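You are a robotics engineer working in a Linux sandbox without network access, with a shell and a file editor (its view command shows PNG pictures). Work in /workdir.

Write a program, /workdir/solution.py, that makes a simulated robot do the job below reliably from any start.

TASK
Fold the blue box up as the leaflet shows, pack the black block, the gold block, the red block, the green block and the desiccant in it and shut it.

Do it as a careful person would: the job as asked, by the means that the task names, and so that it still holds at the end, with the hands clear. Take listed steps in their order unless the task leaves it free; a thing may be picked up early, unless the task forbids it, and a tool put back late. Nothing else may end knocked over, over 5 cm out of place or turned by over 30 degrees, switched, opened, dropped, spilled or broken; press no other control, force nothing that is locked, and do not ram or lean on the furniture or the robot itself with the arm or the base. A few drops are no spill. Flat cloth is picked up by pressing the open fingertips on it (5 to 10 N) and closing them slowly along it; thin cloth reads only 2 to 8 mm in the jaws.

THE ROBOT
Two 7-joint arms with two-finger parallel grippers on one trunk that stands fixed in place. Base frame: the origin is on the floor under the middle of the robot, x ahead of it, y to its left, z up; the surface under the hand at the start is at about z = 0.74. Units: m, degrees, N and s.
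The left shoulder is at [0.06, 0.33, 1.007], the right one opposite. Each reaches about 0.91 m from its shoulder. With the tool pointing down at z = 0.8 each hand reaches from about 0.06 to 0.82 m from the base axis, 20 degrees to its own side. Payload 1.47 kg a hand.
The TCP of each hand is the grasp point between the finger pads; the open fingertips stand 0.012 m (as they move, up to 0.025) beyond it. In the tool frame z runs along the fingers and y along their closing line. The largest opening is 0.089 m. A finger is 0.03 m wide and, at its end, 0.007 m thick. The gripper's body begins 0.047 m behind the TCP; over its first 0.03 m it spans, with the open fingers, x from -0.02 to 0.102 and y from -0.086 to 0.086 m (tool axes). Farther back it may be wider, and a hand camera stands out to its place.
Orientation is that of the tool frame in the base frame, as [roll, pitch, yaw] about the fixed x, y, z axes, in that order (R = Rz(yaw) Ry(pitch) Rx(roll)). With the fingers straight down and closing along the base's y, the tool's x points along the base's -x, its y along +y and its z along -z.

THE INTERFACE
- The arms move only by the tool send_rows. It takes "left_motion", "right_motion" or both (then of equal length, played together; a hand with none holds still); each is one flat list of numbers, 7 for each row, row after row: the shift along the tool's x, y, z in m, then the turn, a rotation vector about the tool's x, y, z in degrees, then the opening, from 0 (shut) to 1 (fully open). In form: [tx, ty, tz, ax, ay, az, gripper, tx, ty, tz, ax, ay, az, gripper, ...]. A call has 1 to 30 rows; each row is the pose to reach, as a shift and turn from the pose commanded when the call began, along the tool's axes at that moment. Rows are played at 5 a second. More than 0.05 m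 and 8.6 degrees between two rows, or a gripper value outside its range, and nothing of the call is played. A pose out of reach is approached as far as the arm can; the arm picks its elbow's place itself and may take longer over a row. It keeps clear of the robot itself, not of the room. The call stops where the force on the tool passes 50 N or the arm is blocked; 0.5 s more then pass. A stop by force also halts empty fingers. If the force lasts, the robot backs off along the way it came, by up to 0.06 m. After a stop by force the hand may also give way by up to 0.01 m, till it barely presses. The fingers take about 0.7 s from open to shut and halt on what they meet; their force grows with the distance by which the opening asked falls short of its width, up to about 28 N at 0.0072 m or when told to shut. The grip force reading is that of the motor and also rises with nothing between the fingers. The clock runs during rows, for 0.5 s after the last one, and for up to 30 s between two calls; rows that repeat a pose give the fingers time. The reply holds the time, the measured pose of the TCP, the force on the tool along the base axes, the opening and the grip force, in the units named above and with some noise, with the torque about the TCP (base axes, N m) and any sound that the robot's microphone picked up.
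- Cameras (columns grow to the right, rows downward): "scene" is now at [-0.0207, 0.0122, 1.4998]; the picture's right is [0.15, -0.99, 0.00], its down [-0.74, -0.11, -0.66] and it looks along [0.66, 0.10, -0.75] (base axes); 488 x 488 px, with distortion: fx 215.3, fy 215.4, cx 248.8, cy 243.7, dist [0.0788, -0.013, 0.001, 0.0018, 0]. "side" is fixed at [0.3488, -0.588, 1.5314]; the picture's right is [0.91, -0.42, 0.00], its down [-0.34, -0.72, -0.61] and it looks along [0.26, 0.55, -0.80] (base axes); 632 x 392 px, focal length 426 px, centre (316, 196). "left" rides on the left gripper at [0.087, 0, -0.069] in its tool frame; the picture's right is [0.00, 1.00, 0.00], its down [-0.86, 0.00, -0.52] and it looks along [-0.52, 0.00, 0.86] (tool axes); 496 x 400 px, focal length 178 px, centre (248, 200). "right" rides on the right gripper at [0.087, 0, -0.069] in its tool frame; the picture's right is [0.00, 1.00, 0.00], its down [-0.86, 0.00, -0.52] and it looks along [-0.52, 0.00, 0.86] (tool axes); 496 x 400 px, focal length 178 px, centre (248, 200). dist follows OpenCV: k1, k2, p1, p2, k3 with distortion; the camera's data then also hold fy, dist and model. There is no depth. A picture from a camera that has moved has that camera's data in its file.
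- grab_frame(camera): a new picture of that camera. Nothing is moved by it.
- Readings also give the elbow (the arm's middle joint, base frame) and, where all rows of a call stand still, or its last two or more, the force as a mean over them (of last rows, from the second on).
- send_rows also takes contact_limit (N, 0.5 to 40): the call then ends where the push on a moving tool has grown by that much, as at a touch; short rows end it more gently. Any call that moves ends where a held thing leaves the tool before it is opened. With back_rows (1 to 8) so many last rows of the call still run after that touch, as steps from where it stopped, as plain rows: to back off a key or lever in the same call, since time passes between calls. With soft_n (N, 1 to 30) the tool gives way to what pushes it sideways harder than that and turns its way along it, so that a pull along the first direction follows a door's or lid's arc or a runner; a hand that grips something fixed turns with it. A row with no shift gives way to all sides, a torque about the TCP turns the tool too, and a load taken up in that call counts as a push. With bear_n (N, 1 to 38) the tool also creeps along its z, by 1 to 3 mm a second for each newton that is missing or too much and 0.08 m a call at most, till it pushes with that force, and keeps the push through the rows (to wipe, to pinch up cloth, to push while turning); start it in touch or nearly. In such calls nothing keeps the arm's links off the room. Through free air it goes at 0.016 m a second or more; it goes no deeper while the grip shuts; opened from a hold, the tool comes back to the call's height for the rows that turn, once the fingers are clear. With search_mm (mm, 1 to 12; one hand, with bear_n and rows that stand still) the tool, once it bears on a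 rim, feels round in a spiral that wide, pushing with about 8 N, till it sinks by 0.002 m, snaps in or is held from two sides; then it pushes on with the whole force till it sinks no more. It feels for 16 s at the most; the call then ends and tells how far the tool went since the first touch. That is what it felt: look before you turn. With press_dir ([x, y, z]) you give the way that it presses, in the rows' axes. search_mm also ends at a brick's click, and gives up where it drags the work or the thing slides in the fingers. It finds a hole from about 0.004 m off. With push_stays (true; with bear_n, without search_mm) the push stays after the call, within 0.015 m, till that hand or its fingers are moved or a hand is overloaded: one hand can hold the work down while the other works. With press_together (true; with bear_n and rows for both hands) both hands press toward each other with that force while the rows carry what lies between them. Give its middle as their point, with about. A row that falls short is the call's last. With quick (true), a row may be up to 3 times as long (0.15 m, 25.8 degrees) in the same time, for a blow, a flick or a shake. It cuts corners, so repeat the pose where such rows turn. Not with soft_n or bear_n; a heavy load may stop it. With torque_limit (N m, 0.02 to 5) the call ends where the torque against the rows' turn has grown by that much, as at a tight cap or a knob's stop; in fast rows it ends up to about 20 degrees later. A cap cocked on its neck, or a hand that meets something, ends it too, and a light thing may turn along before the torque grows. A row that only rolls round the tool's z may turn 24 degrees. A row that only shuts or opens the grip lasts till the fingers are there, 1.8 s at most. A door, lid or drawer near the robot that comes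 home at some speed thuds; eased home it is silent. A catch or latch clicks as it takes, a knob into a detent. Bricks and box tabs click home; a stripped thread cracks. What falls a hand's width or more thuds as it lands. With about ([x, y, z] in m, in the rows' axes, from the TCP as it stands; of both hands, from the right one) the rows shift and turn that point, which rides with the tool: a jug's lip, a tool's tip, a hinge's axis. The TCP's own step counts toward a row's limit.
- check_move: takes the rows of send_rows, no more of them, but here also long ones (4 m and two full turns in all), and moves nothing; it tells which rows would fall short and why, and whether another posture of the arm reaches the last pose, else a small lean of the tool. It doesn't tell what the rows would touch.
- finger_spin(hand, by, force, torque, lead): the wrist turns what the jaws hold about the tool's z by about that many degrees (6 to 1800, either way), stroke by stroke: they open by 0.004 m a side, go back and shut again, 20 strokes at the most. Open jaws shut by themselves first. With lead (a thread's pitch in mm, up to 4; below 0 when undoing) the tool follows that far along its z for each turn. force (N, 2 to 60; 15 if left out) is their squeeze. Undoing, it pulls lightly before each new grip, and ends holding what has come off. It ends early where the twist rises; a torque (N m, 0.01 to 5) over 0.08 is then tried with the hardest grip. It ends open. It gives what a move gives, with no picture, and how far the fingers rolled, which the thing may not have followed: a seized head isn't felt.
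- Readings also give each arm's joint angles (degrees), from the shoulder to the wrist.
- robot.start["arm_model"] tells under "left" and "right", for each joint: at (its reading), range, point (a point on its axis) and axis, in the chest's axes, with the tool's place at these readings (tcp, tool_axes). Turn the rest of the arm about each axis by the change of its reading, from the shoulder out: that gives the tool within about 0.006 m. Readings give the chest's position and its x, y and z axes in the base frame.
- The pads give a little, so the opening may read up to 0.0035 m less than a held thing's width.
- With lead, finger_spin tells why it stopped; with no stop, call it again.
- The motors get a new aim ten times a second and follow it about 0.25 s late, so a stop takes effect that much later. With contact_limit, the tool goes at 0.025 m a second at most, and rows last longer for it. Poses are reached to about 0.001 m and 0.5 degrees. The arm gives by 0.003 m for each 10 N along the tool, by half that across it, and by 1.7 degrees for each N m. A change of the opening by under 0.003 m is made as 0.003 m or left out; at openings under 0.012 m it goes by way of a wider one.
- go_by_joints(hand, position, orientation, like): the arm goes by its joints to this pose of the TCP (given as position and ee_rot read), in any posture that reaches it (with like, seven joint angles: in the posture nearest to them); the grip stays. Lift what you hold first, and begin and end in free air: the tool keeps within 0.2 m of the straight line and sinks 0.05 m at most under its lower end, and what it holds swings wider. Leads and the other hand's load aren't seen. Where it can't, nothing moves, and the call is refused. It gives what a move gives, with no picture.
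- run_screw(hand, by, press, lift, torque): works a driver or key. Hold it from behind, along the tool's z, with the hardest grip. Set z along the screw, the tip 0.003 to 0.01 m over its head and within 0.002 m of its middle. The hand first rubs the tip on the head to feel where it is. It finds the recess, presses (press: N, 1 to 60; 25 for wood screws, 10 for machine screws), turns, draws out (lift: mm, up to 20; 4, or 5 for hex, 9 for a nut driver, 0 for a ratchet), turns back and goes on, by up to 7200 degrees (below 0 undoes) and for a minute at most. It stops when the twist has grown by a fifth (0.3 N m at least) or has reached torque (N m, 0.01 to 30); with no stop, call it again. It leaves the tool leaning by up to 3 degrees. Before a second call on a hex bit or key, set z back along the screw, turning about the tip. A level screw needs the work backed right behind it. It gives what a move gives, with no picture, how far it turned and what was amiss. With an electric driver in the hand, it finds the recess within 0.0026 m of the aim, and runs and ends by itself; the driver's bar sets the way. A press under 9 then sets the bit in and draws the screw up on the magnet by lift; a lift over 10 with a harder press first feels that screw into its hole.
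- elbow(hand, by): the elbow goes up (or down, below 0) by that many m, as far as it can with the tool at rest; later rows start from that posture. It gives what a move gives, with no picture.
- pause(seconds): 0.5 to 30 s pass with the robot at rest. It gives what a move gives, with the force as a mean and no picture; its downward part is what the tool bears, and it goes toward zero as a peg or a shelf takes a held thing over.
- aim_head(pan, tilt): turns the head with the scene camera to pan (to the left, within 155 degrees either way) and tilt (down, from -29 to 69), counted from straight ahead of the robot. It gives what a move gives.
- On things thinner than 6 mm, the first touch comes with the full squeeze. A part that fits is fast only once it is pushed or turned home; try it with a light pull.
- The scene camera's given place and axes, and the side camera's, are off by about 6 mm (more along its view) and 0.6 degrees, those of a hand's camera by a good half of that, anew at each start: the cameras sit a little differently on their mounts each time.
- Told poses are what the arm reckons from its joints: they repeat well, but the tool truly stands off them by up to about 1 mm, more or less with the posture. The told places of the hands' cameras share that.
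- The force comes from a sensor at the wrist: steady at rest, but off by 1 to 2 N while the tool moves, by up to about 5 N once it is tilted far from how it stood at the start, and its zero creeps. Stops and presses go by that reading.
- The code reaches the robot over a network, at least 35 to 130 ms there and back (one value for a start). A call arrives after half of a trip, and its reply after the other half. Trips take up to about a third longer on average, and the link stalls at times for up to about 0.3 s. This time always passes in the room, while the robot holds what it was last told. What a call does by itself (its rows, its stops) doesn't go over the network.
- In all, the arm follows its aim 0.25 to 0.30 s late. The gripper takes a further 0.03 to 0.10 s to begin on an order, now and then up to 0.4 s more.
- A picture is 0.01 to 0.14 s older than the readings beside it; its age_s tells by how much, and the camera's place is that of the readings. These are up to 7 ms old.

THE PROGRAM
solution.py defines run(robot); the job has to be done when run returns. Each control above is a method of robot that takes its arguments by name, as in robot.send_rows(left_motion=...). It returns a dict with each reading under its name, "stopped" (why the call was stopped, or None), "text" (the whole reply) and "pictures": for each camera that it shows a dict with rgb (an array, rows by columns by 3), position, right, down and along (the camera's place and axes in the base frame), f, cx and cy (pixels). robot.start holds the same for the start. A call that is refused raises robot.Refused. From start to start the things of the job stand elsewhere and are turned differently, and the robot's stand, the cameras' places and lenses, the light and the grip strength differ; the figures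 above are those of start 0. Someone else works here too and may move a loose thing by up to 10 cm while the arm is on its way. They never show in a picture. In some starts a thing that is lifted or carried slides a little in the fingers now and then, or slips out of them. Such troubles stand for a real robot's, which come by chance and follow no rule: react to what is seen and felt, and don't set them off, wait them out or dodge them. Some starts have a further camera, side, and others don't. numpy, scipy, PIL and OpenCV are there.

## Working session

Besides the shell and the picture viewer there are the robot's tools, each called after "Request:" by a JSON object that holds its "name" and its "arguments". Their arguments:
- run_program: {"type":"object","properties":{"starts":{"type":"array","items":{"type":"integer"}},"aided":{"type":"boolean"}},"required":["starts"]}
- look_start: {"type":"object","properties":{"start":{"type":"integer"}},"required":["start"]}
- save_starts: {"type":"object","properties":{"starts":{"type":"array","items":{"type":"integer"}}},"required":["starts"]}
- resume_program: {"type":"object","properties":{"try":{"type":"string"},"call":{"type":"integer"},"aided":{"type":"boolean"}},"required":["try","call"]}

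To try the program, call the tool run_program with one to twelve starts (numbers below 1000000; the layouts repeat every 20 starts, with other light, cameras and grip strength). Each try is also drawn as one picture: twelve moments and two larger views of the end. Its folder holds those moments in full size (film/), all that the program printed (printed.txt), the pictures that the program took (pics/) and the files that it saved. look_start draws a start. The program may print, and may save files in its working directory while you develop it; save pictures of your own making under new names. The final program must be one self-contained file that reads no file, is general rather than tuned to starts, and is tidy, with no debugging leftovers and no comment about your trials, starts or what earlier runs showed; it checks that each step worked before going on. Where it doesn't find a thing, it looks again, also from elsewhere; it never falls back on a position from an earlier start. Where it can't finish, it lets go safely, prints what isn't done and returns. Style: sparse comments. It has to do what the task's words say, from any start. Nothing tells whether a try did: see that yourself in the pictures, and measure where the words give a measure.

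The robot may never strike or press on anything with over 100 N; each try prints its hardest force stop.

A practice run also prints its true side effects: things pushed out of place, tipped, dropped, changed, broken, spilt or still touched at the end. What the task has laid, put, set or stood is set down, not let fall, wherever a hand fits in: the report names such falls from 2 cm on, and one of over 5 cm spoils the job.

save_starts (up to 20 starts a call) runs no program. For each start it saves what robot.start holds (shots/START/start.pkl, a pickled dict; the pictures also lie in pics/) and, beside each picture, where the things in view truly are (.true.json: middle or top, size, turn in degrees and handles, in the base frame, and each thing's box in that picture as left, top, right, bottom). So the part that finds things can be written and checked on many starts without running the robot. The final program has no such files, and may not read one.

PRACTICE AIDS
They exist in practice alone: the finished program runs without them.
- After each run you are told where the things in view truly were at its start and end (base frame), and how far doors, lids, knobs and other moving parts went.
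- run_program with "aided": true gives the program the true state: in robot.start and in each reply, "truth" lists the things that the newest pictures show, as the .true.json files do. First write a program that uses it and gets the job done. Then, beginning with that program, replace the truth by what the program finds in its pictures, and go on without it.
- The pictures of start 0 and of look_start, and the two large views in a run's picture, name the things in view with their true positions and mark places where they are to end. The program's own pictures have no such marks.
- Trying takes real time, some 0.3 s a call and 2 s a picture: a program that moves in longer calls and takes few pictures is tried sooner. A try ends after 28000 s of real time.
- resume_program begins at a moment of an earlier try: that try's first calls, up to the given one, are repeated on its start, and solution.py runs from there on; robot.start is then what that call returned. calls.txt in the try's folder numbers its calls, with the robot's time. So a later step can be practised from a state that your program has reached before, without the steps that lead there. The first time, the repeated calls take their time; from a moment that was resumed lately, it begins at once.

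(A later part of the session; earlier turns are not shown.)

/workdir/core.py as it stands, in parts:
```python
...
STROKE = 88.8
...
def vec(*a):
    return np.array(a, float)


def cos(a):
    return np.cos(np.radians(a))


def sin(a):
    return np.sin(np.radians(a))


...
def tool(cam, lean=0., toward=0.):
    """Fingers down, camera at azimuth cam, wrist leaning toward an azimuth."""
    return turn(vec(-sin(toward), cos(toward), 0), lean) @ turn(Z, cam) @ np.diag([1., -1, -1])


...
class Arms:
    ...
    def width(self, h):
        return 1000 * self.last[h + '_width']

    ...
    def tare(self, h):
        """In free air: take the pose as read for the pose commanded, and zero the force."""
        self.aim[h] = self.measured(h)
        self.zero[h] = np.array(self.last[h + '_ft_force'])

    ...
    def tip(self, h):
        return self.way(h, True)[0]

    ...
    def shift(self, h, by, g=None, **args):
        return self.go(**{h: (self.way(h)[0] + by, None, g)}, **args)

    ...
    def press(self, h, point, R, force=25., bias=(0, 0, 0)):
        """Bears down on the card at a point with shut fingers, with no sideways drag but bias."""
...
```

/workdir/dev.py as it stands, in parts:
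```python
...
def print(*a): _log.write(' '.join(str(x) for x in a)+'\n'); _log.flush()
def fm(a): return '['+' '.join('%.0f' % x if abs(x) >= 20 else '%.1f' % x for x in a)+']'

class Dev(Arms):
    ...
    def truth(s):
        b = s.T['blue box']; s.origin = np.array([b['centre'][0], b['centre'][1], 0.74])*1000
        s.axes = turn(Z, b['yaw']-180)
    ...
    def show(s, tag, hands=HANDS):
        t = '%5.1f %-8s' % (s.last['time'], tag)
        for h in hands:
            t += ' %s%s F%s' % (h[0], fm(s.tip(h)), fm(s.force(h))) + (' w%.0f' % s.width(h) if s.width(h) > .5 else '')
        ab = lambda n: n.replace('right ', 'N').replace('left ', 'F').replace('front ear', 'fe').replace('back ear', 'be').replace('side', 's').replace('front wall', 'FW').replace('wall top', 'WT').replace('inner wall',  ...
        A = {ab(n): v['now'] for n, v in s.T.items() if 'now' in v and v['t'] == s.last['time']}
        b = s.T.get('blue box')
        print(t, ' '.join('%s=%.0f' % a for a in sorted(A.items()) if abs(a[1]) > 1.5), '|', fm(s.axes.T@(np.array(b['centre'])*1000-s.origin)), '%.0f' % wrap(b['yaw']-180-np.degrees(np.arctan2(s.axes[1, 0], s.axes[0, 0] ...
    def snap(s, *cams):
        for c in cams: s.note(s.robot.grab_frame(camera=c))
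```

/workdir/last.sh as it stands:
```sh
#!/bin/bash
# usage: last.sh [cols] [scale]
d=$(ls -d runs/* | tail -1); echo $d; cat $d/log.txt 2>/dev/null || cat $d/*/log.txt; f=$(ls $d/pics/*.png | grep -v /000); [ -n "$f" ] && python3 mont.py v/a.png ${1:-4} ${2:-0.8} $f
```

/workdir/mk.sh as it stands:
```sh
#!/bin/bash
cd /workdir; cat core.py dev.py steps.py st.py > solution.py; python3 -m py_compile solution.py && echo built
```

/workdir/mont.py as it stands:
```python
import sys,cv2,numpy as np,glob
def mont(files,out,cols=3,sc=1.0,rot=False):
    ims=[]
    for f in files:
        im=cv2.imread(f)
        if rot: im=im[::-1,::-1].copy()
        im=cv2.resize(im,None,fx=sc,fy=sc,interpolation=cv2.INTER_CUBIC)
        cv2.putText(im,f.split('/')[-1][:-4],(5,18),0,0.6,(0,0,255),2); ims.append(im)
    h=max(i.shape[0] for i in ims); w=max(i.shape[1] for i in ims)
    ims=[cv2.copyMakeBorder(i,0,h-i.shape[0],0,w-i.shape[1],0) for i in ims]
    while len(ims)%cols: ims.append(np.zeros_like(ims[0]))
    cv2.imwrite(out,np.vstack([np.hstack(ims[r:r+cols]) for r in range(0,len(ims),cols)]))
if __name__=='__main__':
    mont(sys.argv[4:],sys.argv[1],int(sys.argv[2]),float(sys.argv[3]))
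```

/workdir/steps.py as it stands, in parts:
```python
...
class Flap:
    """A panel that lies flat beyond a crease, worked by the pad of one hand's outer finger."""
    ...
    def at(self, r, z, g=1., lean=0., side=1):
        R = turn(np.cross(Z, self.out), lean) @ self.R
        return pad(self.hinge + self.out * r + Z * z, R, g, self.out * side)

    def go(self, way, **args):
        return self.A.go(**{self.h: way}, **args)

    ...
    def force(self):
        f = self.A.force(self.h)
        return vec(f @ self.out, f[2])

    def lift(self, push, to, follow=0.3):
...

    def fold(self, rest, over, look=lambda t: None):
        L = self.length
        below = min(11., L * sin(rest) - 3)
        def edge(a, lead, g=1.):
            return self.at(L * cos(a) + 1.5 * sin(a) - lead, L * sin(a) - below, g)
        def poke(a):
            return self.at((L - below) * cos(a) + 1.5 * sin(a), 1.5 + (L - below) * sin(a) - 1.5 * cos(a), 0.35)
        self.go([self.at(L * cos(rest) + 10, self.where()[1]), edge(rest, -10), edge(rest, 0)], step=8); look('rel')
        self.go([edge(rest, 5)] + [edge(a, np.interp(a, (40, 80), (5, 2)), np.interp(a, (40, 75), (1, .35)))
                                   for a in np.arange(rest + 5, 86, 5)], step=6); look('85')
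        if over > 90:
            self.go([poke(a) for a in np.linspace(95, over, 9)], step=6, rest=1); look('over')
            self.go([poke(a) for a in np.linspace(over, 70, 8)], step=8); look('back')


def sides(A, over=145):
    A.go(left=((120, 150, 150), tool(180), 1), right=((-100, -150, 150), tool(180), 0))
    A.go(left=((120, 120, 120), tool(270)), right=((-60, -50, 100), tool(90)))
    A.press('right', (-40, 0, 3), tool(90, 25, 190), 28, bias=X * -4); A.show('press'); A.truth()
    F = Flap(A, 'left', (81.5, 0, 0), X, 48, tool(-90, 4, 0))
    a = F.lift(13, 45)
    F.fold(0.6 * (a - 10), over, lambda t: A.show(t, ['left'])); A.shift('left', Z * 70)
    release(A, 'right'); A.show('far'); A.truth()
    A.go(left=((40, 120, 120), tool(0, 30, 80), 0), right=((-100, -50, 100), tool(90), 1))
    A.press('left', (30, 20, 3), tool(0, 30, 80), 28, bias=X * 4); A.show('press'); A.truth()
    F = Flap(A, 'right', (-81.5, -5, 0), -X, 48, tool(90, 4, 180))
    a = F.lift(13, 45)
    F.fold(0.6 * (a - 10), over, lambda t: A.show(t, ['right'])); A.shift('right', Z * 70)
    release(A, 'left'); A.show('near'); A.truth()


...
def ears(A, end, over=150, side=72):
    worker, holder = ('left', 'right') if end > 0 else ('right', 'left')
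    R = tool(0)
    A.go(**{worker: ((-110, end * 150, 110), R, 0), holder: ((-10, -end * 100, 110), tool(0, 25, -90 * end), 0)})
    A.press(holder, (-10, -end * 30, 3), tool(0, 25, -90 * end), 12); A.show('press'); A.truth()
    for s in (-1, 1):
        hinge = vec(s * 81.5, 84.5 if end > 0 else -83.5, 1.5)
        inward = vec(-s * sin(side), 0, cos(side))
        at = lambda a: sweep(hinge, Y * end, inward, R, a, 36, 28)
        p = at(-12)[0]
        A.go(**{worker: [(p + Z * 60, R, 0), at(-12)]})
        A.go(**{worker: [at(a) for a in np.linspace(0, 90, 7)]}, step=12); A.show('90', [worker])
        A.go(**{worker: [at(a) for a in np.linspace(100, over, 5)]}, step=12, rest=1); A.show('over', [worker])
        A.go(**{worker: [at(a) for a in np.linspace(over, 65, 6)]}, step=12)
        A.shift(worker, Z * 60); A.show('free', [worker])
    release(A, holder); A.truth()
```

Request:
{"name": "resume_program", "arguments": {"try": "021_start12", "call": 89, "aided": true}}

```text
start 12: the program ran to its end; ended at 196 s after 37 calls; force stops 0; side effects: sb box is still touched; sb box inner is still touched; picture: runs/024_start12/film.png
truly, at the start (base frame, m): blue box middle [0.525, 0.058, 0.741], turned 175.0 degrees; black block middle [0.732, 0.325, 0.758], turned 167.0 degrees; blue box inside top [0.525, 0.057, 0.743], turned 175.0 degrees; gold block middle [0.73, 0.235, 0.758], turned -101.0 degrees; red block middle [0.747, 0.068, 0.758], turned -102.0 degrees; green block middle [0.732, -0.123, 0.758], turned 12.0 degrees; desiccant middle [0.752, -0.053, 0.754], turned -65.0 degrees; blue box right lid wing middle [0.41, -0.153, 0.741], turned to 0.0 degrees (shut 90.0, open 0.0); blue box lid middle [0.506, -0.158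, 0.741], turned to 0.0 degrees (shut 90.0, open 0.0); blue box right back ear middle [0.409, -0.043, 0.741], turned to 0.0 degrees (shut 90.0, open 0.0); blue box back wall middle [0.515, -0.053, 0.741], turned to -0.0 degrees (shut 90.0, open 0.0); blue box lid flap middle [0.497, -0.259, 0.741], turned to 0.0 degrees (shut 90.0, open 0.0); blue box left lid wing middle [0.601, -0.17, 0.741], turned to 0.0 degrees (shut 90.0, open 0.0); blue box right front ear middle [0.429, 0.18, 0.741], turned to -0.0 degrees (shut 90.0, open 0.0); blue box left back ear middle [0.621, -0.061, 0.741], turned to 0.0 degrees (shut 90.0, open 0.0); blue box right side middle [0.419, 0.068, 0.741], turned to 0.0 degrees (shut 90.0, open 0.0)
truly, at the end (base frame, m): blue box middle [0.526, 0.058, 0.744], turned 176.0 degrees; black block middle [0.732, 0.325, 0.758], turned 167.0 degrees; blue box inside top [0.526, 0.056, 0.746], turned 176.0 degrees; gold block middle [0.73, 0.235, 0.758], turned -101.0 degrees; red block middle [0.747, 0.068, 0.758], turned -102.0 degrees; green block middle [0.732, -0.123, 0.758], turned 12.0 degrees; desiccant middle [0.752, -0.053, 0.754], turned -65.0 degrees; blue box inner wall middle [0.532, 0.146, 0.827], turned to -6.0 degrees (shut 90.0, open 0.0); blue box wall top middle [0.532, 0.147, 0.8], turned to 10.0 degrees (shut 90.0, open 0.0); blue box back wall middle [0.519, -0.053, 0.741], turned to 2.1 degrees (shut 90.0, open 0.0); blue box front wall middle [0.532, 0.146, 0.772], turned to 84.6 degrees (shut 90.0, open 0.0); blue box left back ear middle [0.589, -0.038, 0.775], turned to 74.5 degrees (shut 90.0, open 0.0); blue box right back ear middle [0.453, -0.029, 0.775], turned to 74.6 degrees (shut 90.0, open 0.0); blue box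 right front ear middle [0.466, 0.145, 0.782], turned to 87.0 degrees (shut 90.0, open 0.0); blue box left front ear middle [0.598, 0.137, 0.782], turned to 87.0 degrees (shut 90.0, open 0.0); blue box left side middle [0.618, 0.051, 0.767], turned to 64.2 degrees (shut 90.0, open 0.0)
truly, parts that move: blue box right lid wing turns from 90 (shut) to 0 (open) degrees: 0 at the start, 0 to 0 on the way, 0 at the end; blue box lid turns from 90 (shut) to 0 (open) degrees: 0 at the start, 0 to 0 on the way, -0 at the end; blue box right back ear turns from 90 (shut) to 0 (open) degrees: 0 at the start, 0 to 74.7 on the way, 74.6 at the end; blue box back wall turns from 90 (shut) to 0 (open) degrees: -0 at the start, -0 to 2.2 on the way, 2.1 at the end; blue box lid flap turns from 90 (shut) to 0 (open) degrees: 0 at the start, 0 to 0 on the way, 0 at the end; blue box left lid wing turns from 90 (shut) to 0 (open) degrees: 0 at the start, 0 to 0 on the way, 0 at the end; blue box right front ear turns from 90 (shut) to 0 (open) degrees: -0 at the start, -0 to 87 on the way, 87 at the end; blue box left back ear turns from 90 (shut) to 0 (open) degrees: 0 at the start, 0 to 74.5 on the way, 74.5 at the end
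```

```bash
cd /workdir && ./last.sh 3 1.0
```

```text
runs/024_start12
150.7 start    l[-0.1 250 150] F[-0.1 -0.1 -0.4] r[-0.8 -250 150] F[0.0 0.0 0.0] Ffe=74 Nfe=75 | [0.0 0.0 1.0] 0  
159.3 press    l[-0.6 150 110] F[-0.2 -0.3 -0.3] w89 r[0.1 -50 3.4] F[-1.9 2.2 23] Fbe=74 Ffe=74 Fs=64 Nbe=75 Nfe=75 Ns=65 | [0.1 -1.0 1.0] 0  
  edge [54 1.3] [7.4 3.7]
  lift 0:7,-3.7[0.0, -0.0, -0.0] 4:8,0.2[1.0, 0.8, 0.6] 8:9,0.7[1.6, 2.5, 2.3] 14:10,1.7[2.6, 4.5, 4.3] 19:9,1.7[3.7, 6.2, 5.9] 25:9,2.6[4.2, 8.6, 8.3] 31:9,3.0[4.0, 11.7, 11.4] 37:9,3.8[3.5, 15.8, 14.9] 42:8,3.7[0.9, 24.8, 15.2] 49:9,3.0[-0.1, 32.3, 15.8] 55:10,3.3[-0.1, 37.2, 16.6]
175.6 lift [0.8 124 28] [0.0 8.2 5.9] w89 [-0.1, 37.2, 16.6, None, 64.3, 75.2, 73.8]
[  0.         135.10649953   0.        ]
179.0 rel [0.1 144 5.9] [0.3 -0.4 -0.1] w89 [0.1, 13.3, 1.9, None, 64.3, 75.2, 73.8]
182.6 85 [0.1 125 45] [0.4 2.5 0.5] w32 [11.8, 55.7, 15.1, None, 64.3, 75.2, 73.8]
184.0 up [0.1 123 40] [0.9 1.7 0.9] w27 [10.4, 63.2, 14.5, None, 64.3, 75.2, 73.8]
184.8 down [0.1 123 32] [0.3 2.1 0.7] w28 [7.2, 68.2, 13.4, None, 64.3, 75.2, 73.7]
186.2 grip [0.2 135 32] [1.0 -2.7 0.4] w3 [6.6, 71.3, 11.3, None, 64.3, 75.2, 73.7]
187.4 FW10 [0.1 134 40] [0.3 -1.3 -1.9] w3 [15.2, 63.0, 11.0, None, 64.3, 75.2, 73.7]
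188.4 FW20 [-0.3 131 48] [0.9 -2.2 -3.8] w3 [25.0, 54.8, 9.6, None, 64.3, 75.2, 73.7]
189.5 FW30 [-0.0 127 55] [-0.4 -1.9 -4.5] w3 [31.8, 48.9, 8.0, None, 64.3, 75.2, 73.7]
190.6 FW40 [0.2 123 64] [0.4 -1.4 -3.8] w3 [39.6, 42.3, 6.0, None, 64.3, 75.2, 73.7]
191.6 FW50 [0.3 118 69] [0.7 0.3 -4.6] w3 [47.3, 36.7, 4.0, None, 64.3, 75.2, 73.7]
192.6 FW60 [0.3 110 75] [0.7 1.1 -4.5] w3 [57.2, 29.1, 1.7, None, 64.3, 75.2, 73.7]
193.6 FW70 [0.2 103 78] [1.1 1.1 -5.0] w3 [66.4, 22.5, -0.5, None, 64.2, 77.9, 77.7]
194.7 FW80 [0.2 94 80] [1.2 2.9 -4.5] w3 [76.2, 15.2, -2.6, None, 64.2, 82.9, 82.8]
195.7 FW90 [0.2 87 82] [1.5 3.4 -4.3] w3 [84.6, 10.1, -5.9, None, 64.2, 87.0, 87.0]
195.7 end      l[0.2 87 82] F[1.5 3.4 -4.3] w3 r[1.1 -52 4.5] F[-2.8 -2.2 26] BW=2 FW=85 Fbe=74 Ffe=87 Fs=64 IW=-6 Nbe=75 Nfe=87 WT=10 | [0.1 -2.0 4.0] 0 t2 
```

```bash
cd /workdir && tail -4 runs/024*/calls.txt | tr '\n' ';'; cat > st.py <<'E'

def run(robot):
    A = Dev(robot); A.truth(); A.show('start'); A.grip = {'left': 0, 'right': 0}
    F = Flap(A, 'left', (0, 86.5, 0), Y, 54.5, tool(0)); F.names = ('front wall', 'wall top', 'inner wall')
    def sh(t): print('%5.1f' % A.last['time'], t, fm(A.tip('left')), fm(A.force('left')), 'w%.0f' % A.width('left'), [A.T[k]['now'] if A.T[k]['t'] == A.last['time'] else None for k in F.names+('right side', 'left side', 'right front ear', 'left front ear') if k in A.T])
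    A.shift('left', vec(0, 0, -4)); A.shift('left', vec(0, 0, 0), 1.); sh('open')
    A.shift('left', vec(0, 10, 45), 1.); A.truth(); sh('free')
    A.go(left=[F.at(70, 120, 0, 30), F.at(70, 70, 0, 30)], rest=1); A.tare('left'); sh('behind')
    def roll(a):
        if a <= 90: r, z = -40 * sin(a) + 1.5 * cos(a), 51 + 40 * cos(a) + 1.5 * sin(a)
        else: r, z = -7 - 33 * sin(a) + 1.5 * cos(a), 51 + 33 * cos(a) + 1.5 * sin(a)
        lean = np.interp(a, (90, 140), (30, 0))
        z_outer = z - (3 - r) * sin(lean) / cos(lean)
        w = (np.interp(a, (60, 100, 150), (12, 3, 1.5)) - r) / cos(lean)
        g = np.interp(a, (30, 55), (0, 1)) * w / STROKE
        return F.at(r, z, g, lean, -1)
    for p in ((40, 78), (25, 86), (10, 90)):
        F.go(F.at(*p, 0, 30), step=6); sh(str(p))
    for a in list(range(0, 181, 15)):
        F.go([roll(a - 10), roll(a - 5), roll(a)] if a else roll(0), step=6); sh('a%d' % a)
        if a in (60, 105, 150): A.snap('right')
    A.go(left=(vec(0, 83, 18), None, 0), rest=3); sh('squeeze')
    A.go(left=(vec(0, 83, 18), None, .5), rest=3); sh('open')
    A.snap('side', 'right', 'left'); A.show('end')
E
./mk.sh
```

```text
123 194.7 s send_rows;124 195.7 s send_rows;125 195.8 s grab_frame;126 195.9 s grab_frame;built
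```

Request:
{"name": "resume_program", "arguments": {"try": "024_start12", "call": 126, "aided": true}}

```text
start 12: the program ran to its end; ended at 228 s after 28 calls; force stops 4, the hardest at 58 N; side effects: sb box is still touched; sb box roll is still touched; sb box inner is still touched; sb box front is still touched; picture: runs/025_start12/film.png
truly, at the start (base frame, m): blue box middle [0.525, 0.058, 0.741], turned 175.0 degrees; black block middle [0.732, 0.325, 0.758], turned 167.0 degrees; blue box inside top [0.525, 0.057, 0.743], turned 175.0 degrees; gold block middle [0.73, 0.235, 0.758], turned -101.0 degrees; red block middle [0.747, 0.068, 0.758], turned -102.0 degrees; green block middle [0.732, -0.123, 0.758], turned 12.0 degrees; desiccant middle [0.752, -0.053, 0.754], turned -65.0 degrees; blue box right lid wing middle [0.41, -0.153, 0.741], turned to 0.0 degrees (shut 90.0, open 0.0); blue box lid middle [0.506, -0.158, 0.741], turned to 0.0 degrees (shut 90.0, open 0.0); blue box right back ear middle [0.409, -0.043, 0.741], turned to 0.0 degrees (shut 90.0, open 0.0); blue box back wall middle [0.515, -0.053, 0.741], turned to -0.0 degrees (shut 90.0, open 0.0); blue box lid flap middle [0.497, -0.259, 0.741], turned to 0.0 degrees (shut 90.0, open 0.0); blue box left lid wing middle [0.601, -0.17, 0.741], turned to 0.0 degrees (shut 90.0, open 0.0); blue box right front ear middle [0.429, 0.18, 0.741], turned to -0.0 degrees (shut 90.0, open 0.0); blue box left back ear middle [0.621, -0.061, 0.741], turned to 0.0 degrees (shut 90.0, open 0.0); blue box right side middle [0.419, 0.068, 0.741], turned to 0.0 degrees (shut 90.0, open 0.0)
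truly, at the end (base frame, m): blue box middle [0.525, 0.062, 0.741], turned 177.0 degrees; black block middle [0.732, 0.325, 0.758], turned 167.0 degrees; blue box inside top [0.525, 0.06, 0.743], turned 177.0 degrees; gold block middle [0.73, 0.235, 0.758], turned -101.0 degrees; red block middle [0.747, 0.068, 0.758], turned -102.0 degrees; green block middle [0.732, -0.123, 0.758], turned 12.0 degrees; desiccant middle [0.752, -0.053, 0.754], turned -65.0 degrees; blue box wall top middle [0.529, 0.145, 0.79], turned to 95.3 degrees (shut 90.0, open 0.0); blue box front wall middle [0.529, 0.148, 0.766], turned to 89.9 degrees (shut 90.0, open 0.0); blue box inner wall middle [0.528, 0.129, 0.769], turned to 54.1 degrees (shut 90.0, open 0.0); blue box left front ear middle [0.581, 0.142, 0.766], turned to 90.8 degrees (shut 90.0, open 0.0); blue box back wall middle [0.519, -0.049, 0.741], turned to 0.0 degrees (shut 90.0, open 0.0); blue box left back ear middle [0.575, -0.032, 0.766], turned to 74.3 degrees (shut 90.0, open 0.0); blue box right back ear middle [0.465, -0.026, 0.766], turned to 74.5 degrees (shut 90.0, open 0.0); blue box left side middle [0.606, 0.058, 0.766], turned to 89.9 degrees (shut 90.0, open 0.0); blue box right side middle [0.443, 0.066, 0.766], turned to 89.9 degrees (shut 90.0, open 0.0)
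truly, parts that move: blue box right lid wing turns from 90 (shut) to 0 (open) degrees: 0 at the start, 0 to 0 on the way, 0 at the end; blue box lid turns from 90 (shut) to 0 (open) degrees: 0 at the start, 0 to 0 on the way, -0 at the end; blue box right back ear turns from 90 (shut) to 0 (open) degrees: 0 at the start, 0 to 74.7 on the way, 74.5 at the end; blue box back wall turns from 90 (shut) to 0 (open) degrees: -0 at the start, -0 to 2.2 on the way, 0 at the end; blue box lid flap turns from 90 (shut) to 0 (open) degrees: 0 at the start, 0 to 0 on the way, 0 at the end; blue box left lid wing turns from 90 (shut) to 0 (open) degrees: 0 at the start, 0 to 0 on the way, 0 at the end; blue box right front ear turns from 90 (shut) to 0 (open) degrees: -0 at the start, -0 to 135.2 on the way, 90.7 at the end; blue box left back ear turns from 90 (shut) to 0 (open) degrees: 0 at the start, 0 to 74.5 on the way, 74.3 at the end
```

```bash
cd /workdir && ./last.sh 3 1.0
```

```text
runs/025_start12
195.9 start    l[0.3 89 81] F[1.4 3.4 -4.5] w3 r[0.6 -50 4.7] F[-2.8 -1.8 26] BW=2 FW=85 Fbe=74 Ffe=87 Fs=64 IW=-6 Nbe=75 Nfe=87 WT=10 | [0.0 0.0 4.0] 0 t2 
198.3 open [0.1 87 77] [-0.0 0.2 -0.2] w89 [43.8, 35.7, 1.7, 64.2, 75.3, 73.9]
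199.4 free [-0.0 98 122] [0.0 -0.2 0.0] w89 [42.1, 34.4, 1.7, 64.7, 64.2, 75.3, None]
201.4 behind [0.3 156 70] [0.0 0.0 0.0] w0 [42.1, 34.4, 1.7, 64.7, 64.2, None, 73.9]
203.2 (40, 78) [-0.5 126 78] [-0.4 0.3 -0.5] w0 [51.8, 37.1, 1.7, None, 64.2, 75.3, 73.9]
204.4 (25, 86) [-0.5 112 86] [-0.3 0.7 -0.6] w0 [59.2, 38.0, 1.9, None, 64.2, 75.3, 73.9]
205.6 (10, 90) [-0.1 96 90] [-0.2 0.8 -0.3] w0 [66.2, 42.1, 2.3, None, 64.1, 77.8, 77.6]
206.7 a0 [-0.1 88 90] [-0.3 0.7 0.0] w0 [69.9, 43.9, 2.7, None, 64.1, 79.7, 79.6]
207.9 a15 [-0.3 77 90] [0.2 0.8 0.6] w0 [74.5, 46.3, 3.4, None, 64.1, 84.6, 84.8]
209.1 a30 [-0.5 67 86] [0.1 1.0 0.3] w0 [79.1, 49.5, 4.4, None, 64.1, 91.3, 91.5]
210.3 a45 [0.4 70 74] [0.2 0.1 2.4] w27 [79.5, 57.7, 6.7, None, 65.2, 97.9, 98.1]
212.2 a60 [0.1 75 60] [0.1 0.5 3.2] w54 [82.8, 62.3, 8.5, None, 68.2, 107.0, 107.3]
213.5 a75 [0.5 70 52] [-0.0 -1.4 6.0] w55 [89.2, 63.6, 9.5, None, 71.9, 118.9, 119.2]
215.4 a90 [1.1 65 45] [-0.2 -3.3 9.5] w54 [95.5, 64.7, 10.6, None, 77.7, 131.5, 131.9]
216.7 a105 [1.3 64 48] [-5.6 -0.7 21] w48 [96.3, 63.9, 13.1, None, 79.1, 133.8, 134.2]
218.6 a120 [1.7 63 51] [-10.8 -1.0 34] w43 [95.5, 61.3, 19.4, None, 80.0, 134.6, 135.0]
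219.8 a135 [1.8 62 53] [-17.7 -1.9 46] w38 [95.7, 52.0, 32.3, None, 80.7, 135.2, 135.5]
   !! 220.8 ['stopped in row 2 (left hand): the force on the tool passed its limit at 55 N (the readings are from after the stop); the commanded pose is now the measured one']
220.8 a150 [4.5 62 57] [0.4 -0.2 5.9] w28 [94.8, 60.7, 19.9, None, 80.3, 130.1, 130.0]
   !! 222.8 ['stopped in row 7 (left hand): the force on the tool passed its limit at 58 N (the readings are from after the stop); the commanded pose is now the measured one']
222.8 a165 [5.5 61 57] [-0.2 -0.9 4.5] w23 [94.3, 59.9, 22.2, None, 80.9, 128.9, 128.9]
   !! 224.8 ['stopped in row 8 (left hand): the force on the tool passed its limit at 56 N (the readings are from after the stop); the commanded pose is now the measured one']
224.8 a180 [6.7 58 58] [-2.2 -1.1 6.9] w4 [91.6, 61.6, 21.6, 80.2, None, 123.9, 123.8]
   !! 225.9 ['stopped in row 3 (left hand): the force on the tool passed its limit at 50 N (the readings are from after the stop); the commanded pose is now the measured one']
225.9 squeeze [9.2 64 57] [-1.0 0.3 3.8] w0 [90.9, 66.6, 18.0, None, 83.8, 110.9, 110.7]
227.6 open [2.3 82 20.0] [2.0 -0.5 6.3] w48 [89.9, 95.2, 54.1, None, 89.9, 90.7, 90.8]
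227.6 end      l[2.3 82 20.0] F[2.0 -0.5 6.3] w48 r[2.9 -50 5.2] F[-0.5 -0.0 1.4] FW=90 Fbe=74 Ffe=91 Fs=90 IW=54 Nbe=74 Nfe=91 WT=95 | [-1.3 3.9 1.0] 1  
```

View /workdir/v/a.png

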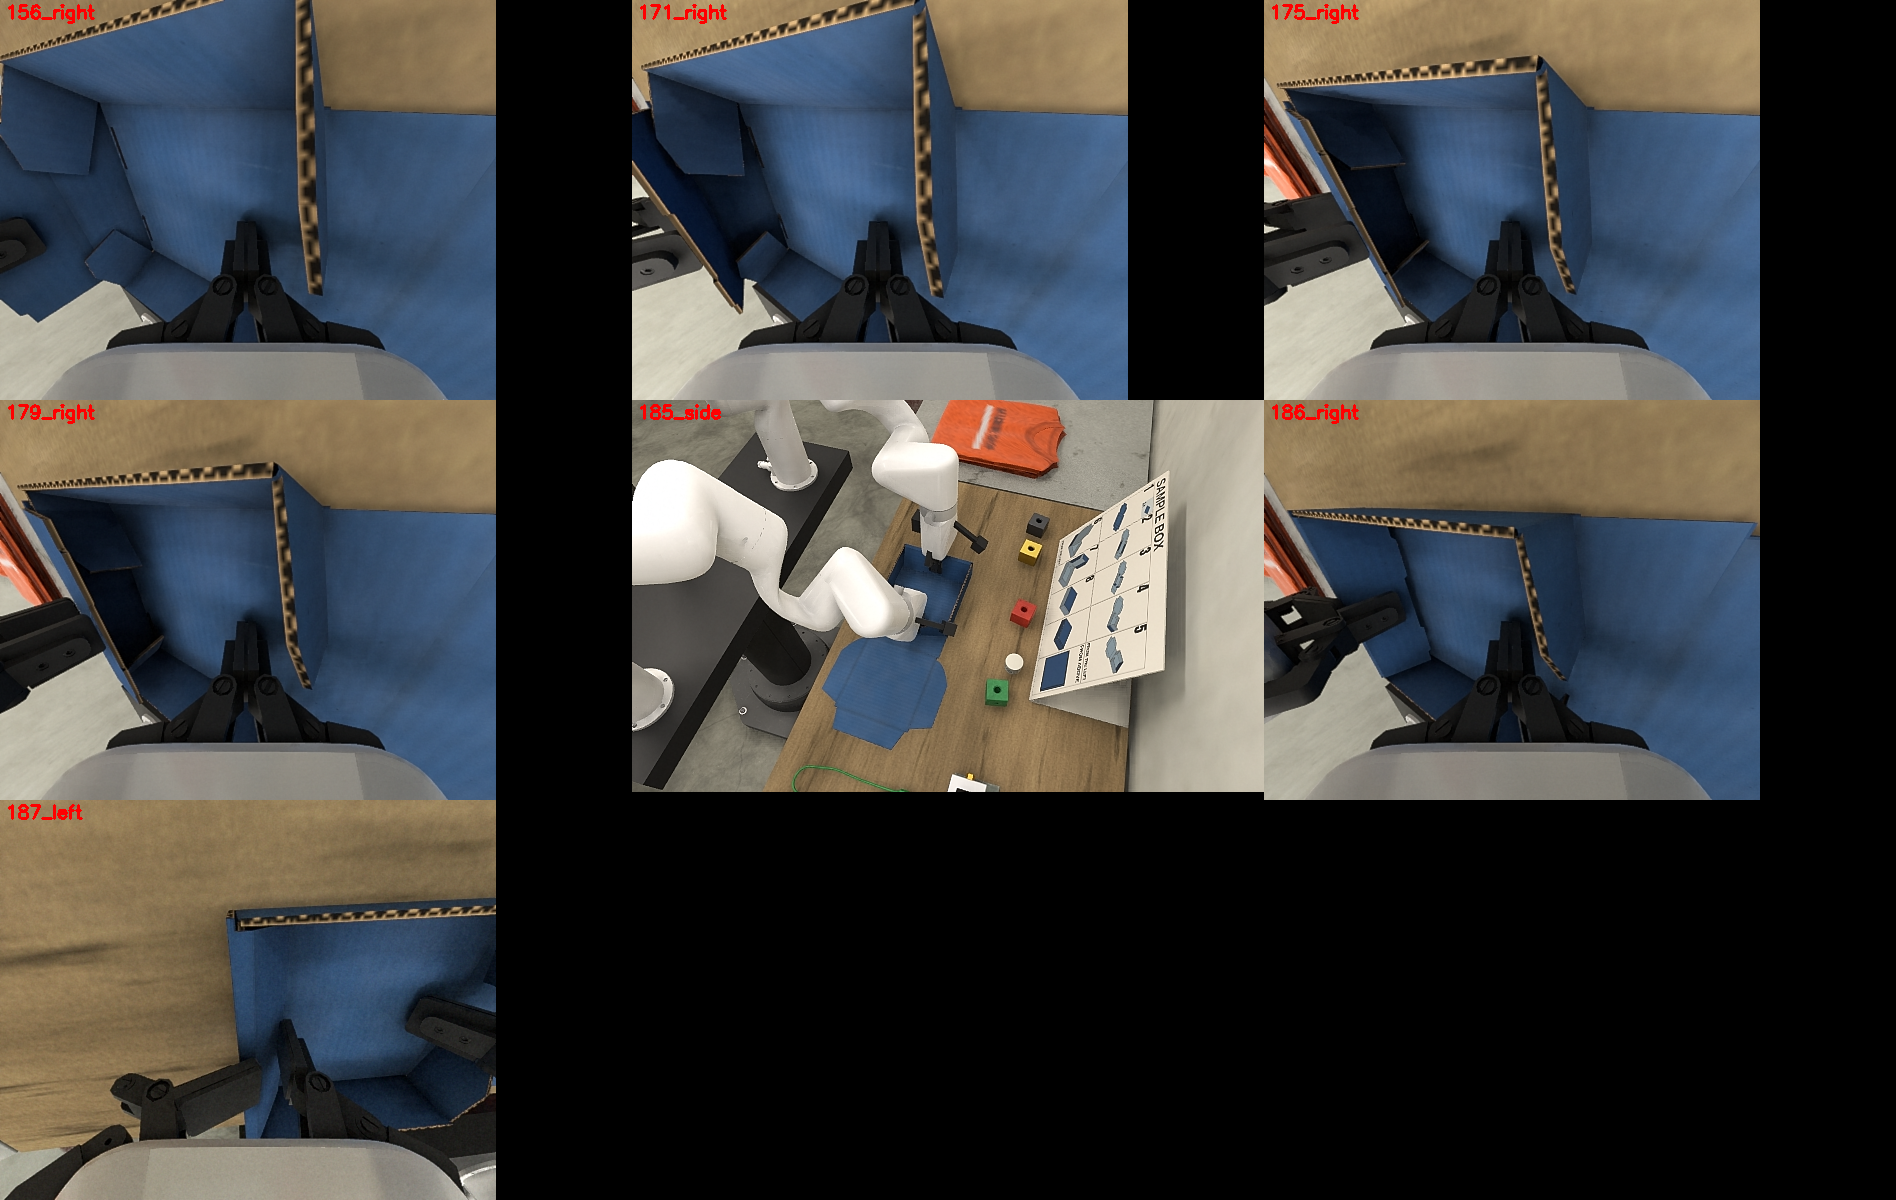

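```bash
cd /workdir && cat >> steps.py <<'E'


def front(A):
    names = ('front wall', 'wall top', 'inner wall', 'right side', 'left side', 'right front ear', 'left front ear')
    def sh(t): print('%5.1f' % A.last['time'], t, fm(A.tip('left')), fm(A.force('left')), 'w%.0f' % A.width('left'), *['%.0f' % A.T[k]['now'] if k in A.T and A.T[k]['t'] == A.last['time'] else '-' for k in names])
    A.go(left=((0, 150, 110), tool(0), 1), right=((0, -100, 110), tool(0, 30, -90), 0))
    A.press('right', (0, -50, 3), tool(0, 30, -90), 26, bias=Y * -3); A.truth()
    F = Flap(A, 'left', (0, 136, 0), Y, 54.5, tool(0, 4, 90))
    a = F.lift(9, 55, 0.55); sh('lift')
    F.fold(15, 0)
    F.R = tool(0)
    F.go([F.at(1.5, 40, .3), F.at(1.5, 30, .3), F.at(1.5, 30, 0)], step=8, rest=2); sh('grip')
    F.hinge -= Y * 49.5
    F.go([F.at(49.5 * cos(a) + 1.5, 25 + 49.5 * sin(a), 0) for a in range(15, 91, 5)], step=6); sh('up')
    A.shift('left', vec(0, 0, 0), 1.); A.shift('left', vec(0, 10, 50), 1.); sh('free')
    return sh


def roll(A, sh, tilt=70):
    A.truth()
    F = Flap(A, 'left', (0, 86.5, 0), Y, 54.5, tool(0))
    A.go(left=[F.at(75, 120, 0, 30), F.at(75, 65, 0, 30)], rest=1); A.tare('left'); sh('behind')
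    def pose(wall, a, slack=0.):
        top = vec(49.5 * cos(wall), 1.5 + 49.5 * sin(wall))
        d, n = vec(-sin(a), cos(a)), vec(cos(a), sin(a))
        r, z = top + (40 * d if a <= 90 else vec(-7, 0) + 33 * d) + 1.5 * n
        lean = np.interp(a, (90, 140), (30, 0))
        w = (top[0] + 1.5 + slack - r) * cos(lean) + (z - top[1]) * sin(lean)
        return F.at(r, z, np.interp(a, (30, 60), (0, 1)) * w / STROKE, lean, -1)
    F.go([F.at(50, 72, 0, 30), pose(60, 0), pose(tilt, 15), pose(tilt, 30)], step=8); sh('a30')
    for a in (45, 60, 70, 80, 85):
        F.go([pose(tilt, a - 5, 8), pose(tilt, a, 8)], step=6); sh('a%d' % a)
    for w in np.linspace(tilt, 90, 5)[1:]:
        F.go(pose(w, 85), step=6); sh('w%d' % w)
    for a in range(95, 181, 10):
        F.go([pose(90, a - 5), pose(90, a)], step=6); sh('a%d' % a)
        if A.force('left')[2] > 15: return
    A.go(left=(vec(0, 83, 18), None, 0), rest=3); sh('squeeze')
    A.go(left=(vec(0, 83, 18), None, .5), rest=3); sh('open')
E
python3 - <<'E'
s=open('/workdir/steps.py').read()
s=s.replace('''        A.go(**{worker: [at(a) for a in np.linspace(0, 90, 7)]}, step=12); A.show('90', [worker])
        A.go(**{worker: [at(a) for a in np.linspace(100, over, 5)]}, step=12, rest=1); A.show('over', [worker])
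        A.go(**{worker: [at(a) for a in np.linspace(over, 65, 6)]}, step=12)
        A.shift(worker, Z * 60); A.show('free', [worker])
''','''        A.go(**{worker: [at(a) for a in np.arange(0, over + 1, 12.)]}, step=12, rest=1)
        A.go(**{worker: [at(a) for a in np.linspace(over, over / 2 - 12, 6)]}, step=12)
        A.shift(worker, Z * 60); A.show('free', [worker])
''')
s=s.replace("lambda t: A.show(t, ['left'])","lambda t: None").replace("lambda t: A.show(t, ['right'])","lambda t: None")
s=s.replace("a = F.lift(13, 45)","a = F.lift(13, 42)").replace("F.fold(0.6 * (a - 10), over","F.fold(0.55 * (a - 13), over")
open('/workdir/steps.py','w').write(s)
E
cat > st.py <<'E'

def run(robot):
    A = Dev(robot); A.truth(); A.show('start')
    sides(A)
    A.go(right=((-100, -100, 120), tool(0), 0))
    ears(A, 1, 84); ears(A, -1, 156)
    sh = front(A)
    roll(A, sh)
    A.snap('right', 'left', 'side'); A.show('end')
E
./mk.sh
```

```text
built
```

Request:
{"name": "run_program", "arguments": {"starts": [12], "aided": true}}

```text
start 12: the program ran to its end; ended at 203 s after 126 calls; force stops 0; side effects: sb box is still touched; sb box front is still touched; sb box inner is still touched; picture: runs/026_start12/film.png
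truly, at the start (base frame, m): blue box middle [0.525, 0.058, 0.741], turned 175.0 degrees; black block middle [0.732, 0.325, 0.758], turned 167.0 degrees; blue box inside top [0.525, 0.057, 0.743], turned 175.0 degrees; gold block middle [0.73, 0.235, 0.758], turned -101.0 degrees; red block middle [0.747, 0.068, 0.758], turned -102.0 degrees; green block middle [0.732, -0.123, 0.758], turned 12.0 degrees; desiccant middle [0.752, -0.053, 0.754], turned -65.0 degrees; blue box right lid wing middle [0.41, -0.153, 0.741], turned to 0.0 degrees (shut 90.0, open 0.0); blue box lid middle [0.506, -0.158, 0.741], turned to 0.0 degrees (shut 90.0, open 0.0); blue box right back ear middle [0.409, -0.043, 0.741], turned to 0.0 degrees (shut 90.0, open 0.0); blue box back wall middle [0.515, -0.053, 0.741], turned to -0.0 degrees (shut 90.0, open 0.0); blue box lid flap middle [0.497, -0.259, 0.741], turned to 0.0 degrees (shut 90.0, open 0.0); blue box left lid wing middle [0.601, -0.17, 0.741], turned to 0.0 degrees (shut 90.0, open 0.0); blue box right front ear middle [0.429, 0.18, 0.741], turned to -0.0 degrees (shut 90.0, open 0.0); blue box left back ear middle [0.621, -0.061, 0.741], turned to 0.0 degrees (shut 90.0, open 0.0); blue box right side middle [0.419, 0.068, 0.741], turned to 0.0 degrees (shut 90.0, open 0.0)
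truly, at the end (base frame, m): blue box middle [0.527, 0.058, 0.741], turned 176.0 degrees; black block middle [0.732, 0.325, 0.758], turned 167.0 degrees; blue box inside top [0.527, 0.056, 0.743], turned 176.0 degrees; gold block middle [0.73, 0.235, 0.758], turned -101.0 degrees; red block middle [0.747, 0.068, 0.758], turned -102.0 degrees; green block middle [0.732, -0.123, 0.758], turned 12.0 degrees; desiccant middle [0.752, -0.053, 0.754], turned -65.0 degrees; blue box wall top middle [0.532, 0.134, 0.791], turned to 63.4 degrees (shut 90.0, open 0.0); blue box inner wall middle [0.53, 0.108, 0.797], turned to 8.0 degrees (shut 90.0, open 0.0); blue box front wall middle [0.532, 0.141, 0.766], turned to 97.8 degrees (shut 90.0, open 0.0); blue box back wall middle [0.52, -0.053, 0.742], turned to 0.3 degrees (shut 90.0, open 0.0); blue box left back ear middle [0.583, -0.035, 0.772], turned to 77.1 degrees (shut 90.0, open 0.0); blue box right back ear middle [0.46, -0.028, 0.772], turned to 76.9 degrees (shut 90.0, open 0.0); blue box left front ear middle [0.598, 0.116, 0.77], turned to 135.5 degrees (shut 90.0, open 0.0); blue box right front ear middle [0.464, 0.124, 0.77], turned to 135.4 degrees (shut 90.0, open 0.0); blue box left side middle [0.614, 0.053, 0.765], turned to 76.0 degrees (shut 90.0, open 0.0)
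truly, parts that move: blue box right lid wing turns from 90 (shut) to 0 (open) degrees: 0 at the start, 0 to 0 on the way, 0 at the end; blue box lid turns from 90 (shut) to 0 (open) degrees: 0 at the start, 0 to 0 on the way, -0 at the end; blue box right back ear turns from 90 (shut) to 0 (open) degrees: 0 at the start, -0.2 to 148.8 on the way, 76.9 at the end; blue box back wall turns from 90 (shut) to 0 (open) degrees: -0 at the start, -0 to 0.3 on the way, 0.3 at the end; blue box lid flap turns from 90 (shut) to 0 (open) degrees: 0 at the start, 0 to 0 on the way, 0 at the end; blue box left lid wing turns from 90 (shut) to 0 (open) degrees: 0 at the start, 0 to 0 on the way, 0 at the end; blue box right front ear turns from 90 (shut) to 0 (open) degrees: -0 at the start, -0.2 to 135.4 on the way, 135.4 at the end; blue box left back ear turns from 90 (shut) to 0 (open) degrees: 0 at the start, -0.2 to 148.7 on the way, 77.1 at the end
```

```bash
cd /workdir && ./last.sh 3 1.0
```

```text
runs/026_start12
  0.0 start    l[-132 153 276] F[0.0 0.0 0.0] w89 r[-61 -176 224] F[0.0 0.0 0.0] w89  | [0.0 0.0 1.0] 0  
 14.9 press    l[119 119 120] F[-0.1 0.2 0.1] w89 r[-41 0.0 4.1] F[2.1 -1.4 28]  | [-1.1 0.9 1.0] 0  
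  edge [46 3.3] [13.5 -0.2]
  lift 3:14,0.9 7:12,2.2 12:12,3.5 17:11,4.3 24:11,4.7 29:12,4.5 35:12,4.4 40:12,5.3
 44.3 far      l[81 0.0 107] F[-0.0 0.1 0.1] w32 r[-45 -1.5 96] F[0.2 0.1 -0.2] Fs=69 | [-4.1 0.6 1.0] 1  
 55.7 press    l[33 19.5 5.0] F[-5.3 0.2 27] r[-101 -50 100] F[0.1 -0.3 0.0] w89 Fs=69 | [2.0 0.1 1.0] -1  
  edge [47 0.1] [12.6 4.8]
  lift -1:13,-5.0 0:11,0.0 4:12,1.7 9:13,2.7 13:12,3.8 17:13,4.8 24:14,4.8 30:14,5.1 36:14,5.5 45:15,5.5
 86.3 near     l[35 21 98] F[-0.4 -0.5 -0.4] r[-79 -5.4 107] F[-0.2 -0.0 0.2] w31 Fs=69 Ns=69 | [5.0 0.4 1.0] 1  
 97.2 press    l[-111 151 110] F[-0.3 0.1 -0.5] r[-9.7 -30 3.7] F[-0.3 -0.7 10.3] Fs=69 Ns=69 | [0.0 0.0 1.0] 0  
103.9 free     l[-92 127 88] F[-0.3 0.3 -0.5] Fs=69 Nfe=44 Ns=69 | [0.0 0.0 1.0] 0  
111.5 free     l[91 128 88] F[0.1 0.0 -0.9] Ffe=44 Fs=69 Ns=69 | [0.0 0.0 1.0] 0  
122.9 press    l[-9.4 30 4.7] F[-1.0 1.0 13.1] r[-110 -151 110] F[0.0 0.0 -0.1] Ffe=44 Fs=69 Nfe=44 Ns=69 | [0.0 0.0 1.0] 0  
131.2 free     r[-63 -114 89] F[-0.3 -0.3 -0.4] Ffe=44 Fs=69 Nbe=77 Nfe=44 Ns=64 | [0.0 0.0 1.0] 0  
140.4 free     r[62 -113 89] F[-0.1 -0.1 -0.2] Fbe=77 Ffe=44 Fs=63 Nfe=44 Ns=64 | [0.0 0.0 1.0] 0  
  edge [53 1.2] [6.1 3.6]
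  lift 0:6,-3.6 4:9,0.6 8:8,1.3 15:10,1.4 20:9,1.9 25:10,2.6 30:10,3.8 36:9,3.9 41:8,3.8 49:9,3.3 55:8,3.1
169.6 lift [0.7 123 29] [-0.6 7.1 4.8] w89 -0 37 20 - 63 44 44
178.7 grip [0.8 137 30] [1.4 1.8 0.4] w3 4 74 13 - 63 44 44
182.7 up [0.7 90 76] [0.7 5.2 3.4] w3 83 16 -8 - 54 85 85
186.9 free [0.7 96 124] [0.3 0.2 -0.6] w89 38 37 2 56 56 52 -
188.9 behind [0.2 162 64] [0.0 0.0 0.0] w0 38 37 2 56 56 - 52
192.2 a30 [0.5 85 84] [0.1 2.0 1.2] w0 69 52 4 - 56 84 84
193.4 a45 [0.6 86 74] [0.4 0.7 2.5] w24 71 58 6 - 60 89 89
194.6 a60 [1.6 89 61] [-1.1 1.1 6.3] w49 76 61 9 - 63 98 98
195.6 a70 [1.9 85 57] [-0.8 0.0 9.2] w49 80 64 9 - 64 106 106
197.2 a80 [2.6 81 52] [-1.0 -1.5 12.2] w48 84 67 9 - 67 116 116
198.2 a85 [2.5 79 50] [-0.5 -2.4 13.1] w47 86 68 9 - 69 121 121
199.2 w75 [2.6 75 50] [1.4 -0.4 9.0] w39 88 68 9 - 71 125 125
200.0 w80 [2.6 72 50] [2.8 1.0 5.7] w39 91 68 9 - 73 129 130
200.8 w85 [2.1 69 49] [1.4 2.9 5.0] w39 94 67 8 - 74 133 133
201.8 w90 [2.1 66 49] [1.3 4.1 3.6] w39 98 63 8 - 76 135 135
202.9 a95 [2.1 66 49] [-5.2 7.0 15.4] w38 98 63 8 - 76 135 135
202.9 end      l[2.1 66 49] F[-5.2 7.0 15.4] w38 r[1.7 -50 3.4] F[-2.0 -0.9 28] FW=98 Fbe=77 Ffe=136 Fs=76 IW=8 Nbe=77 Nfe=135 WT=63 | [0.0 0.0 1.0] 0  
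```

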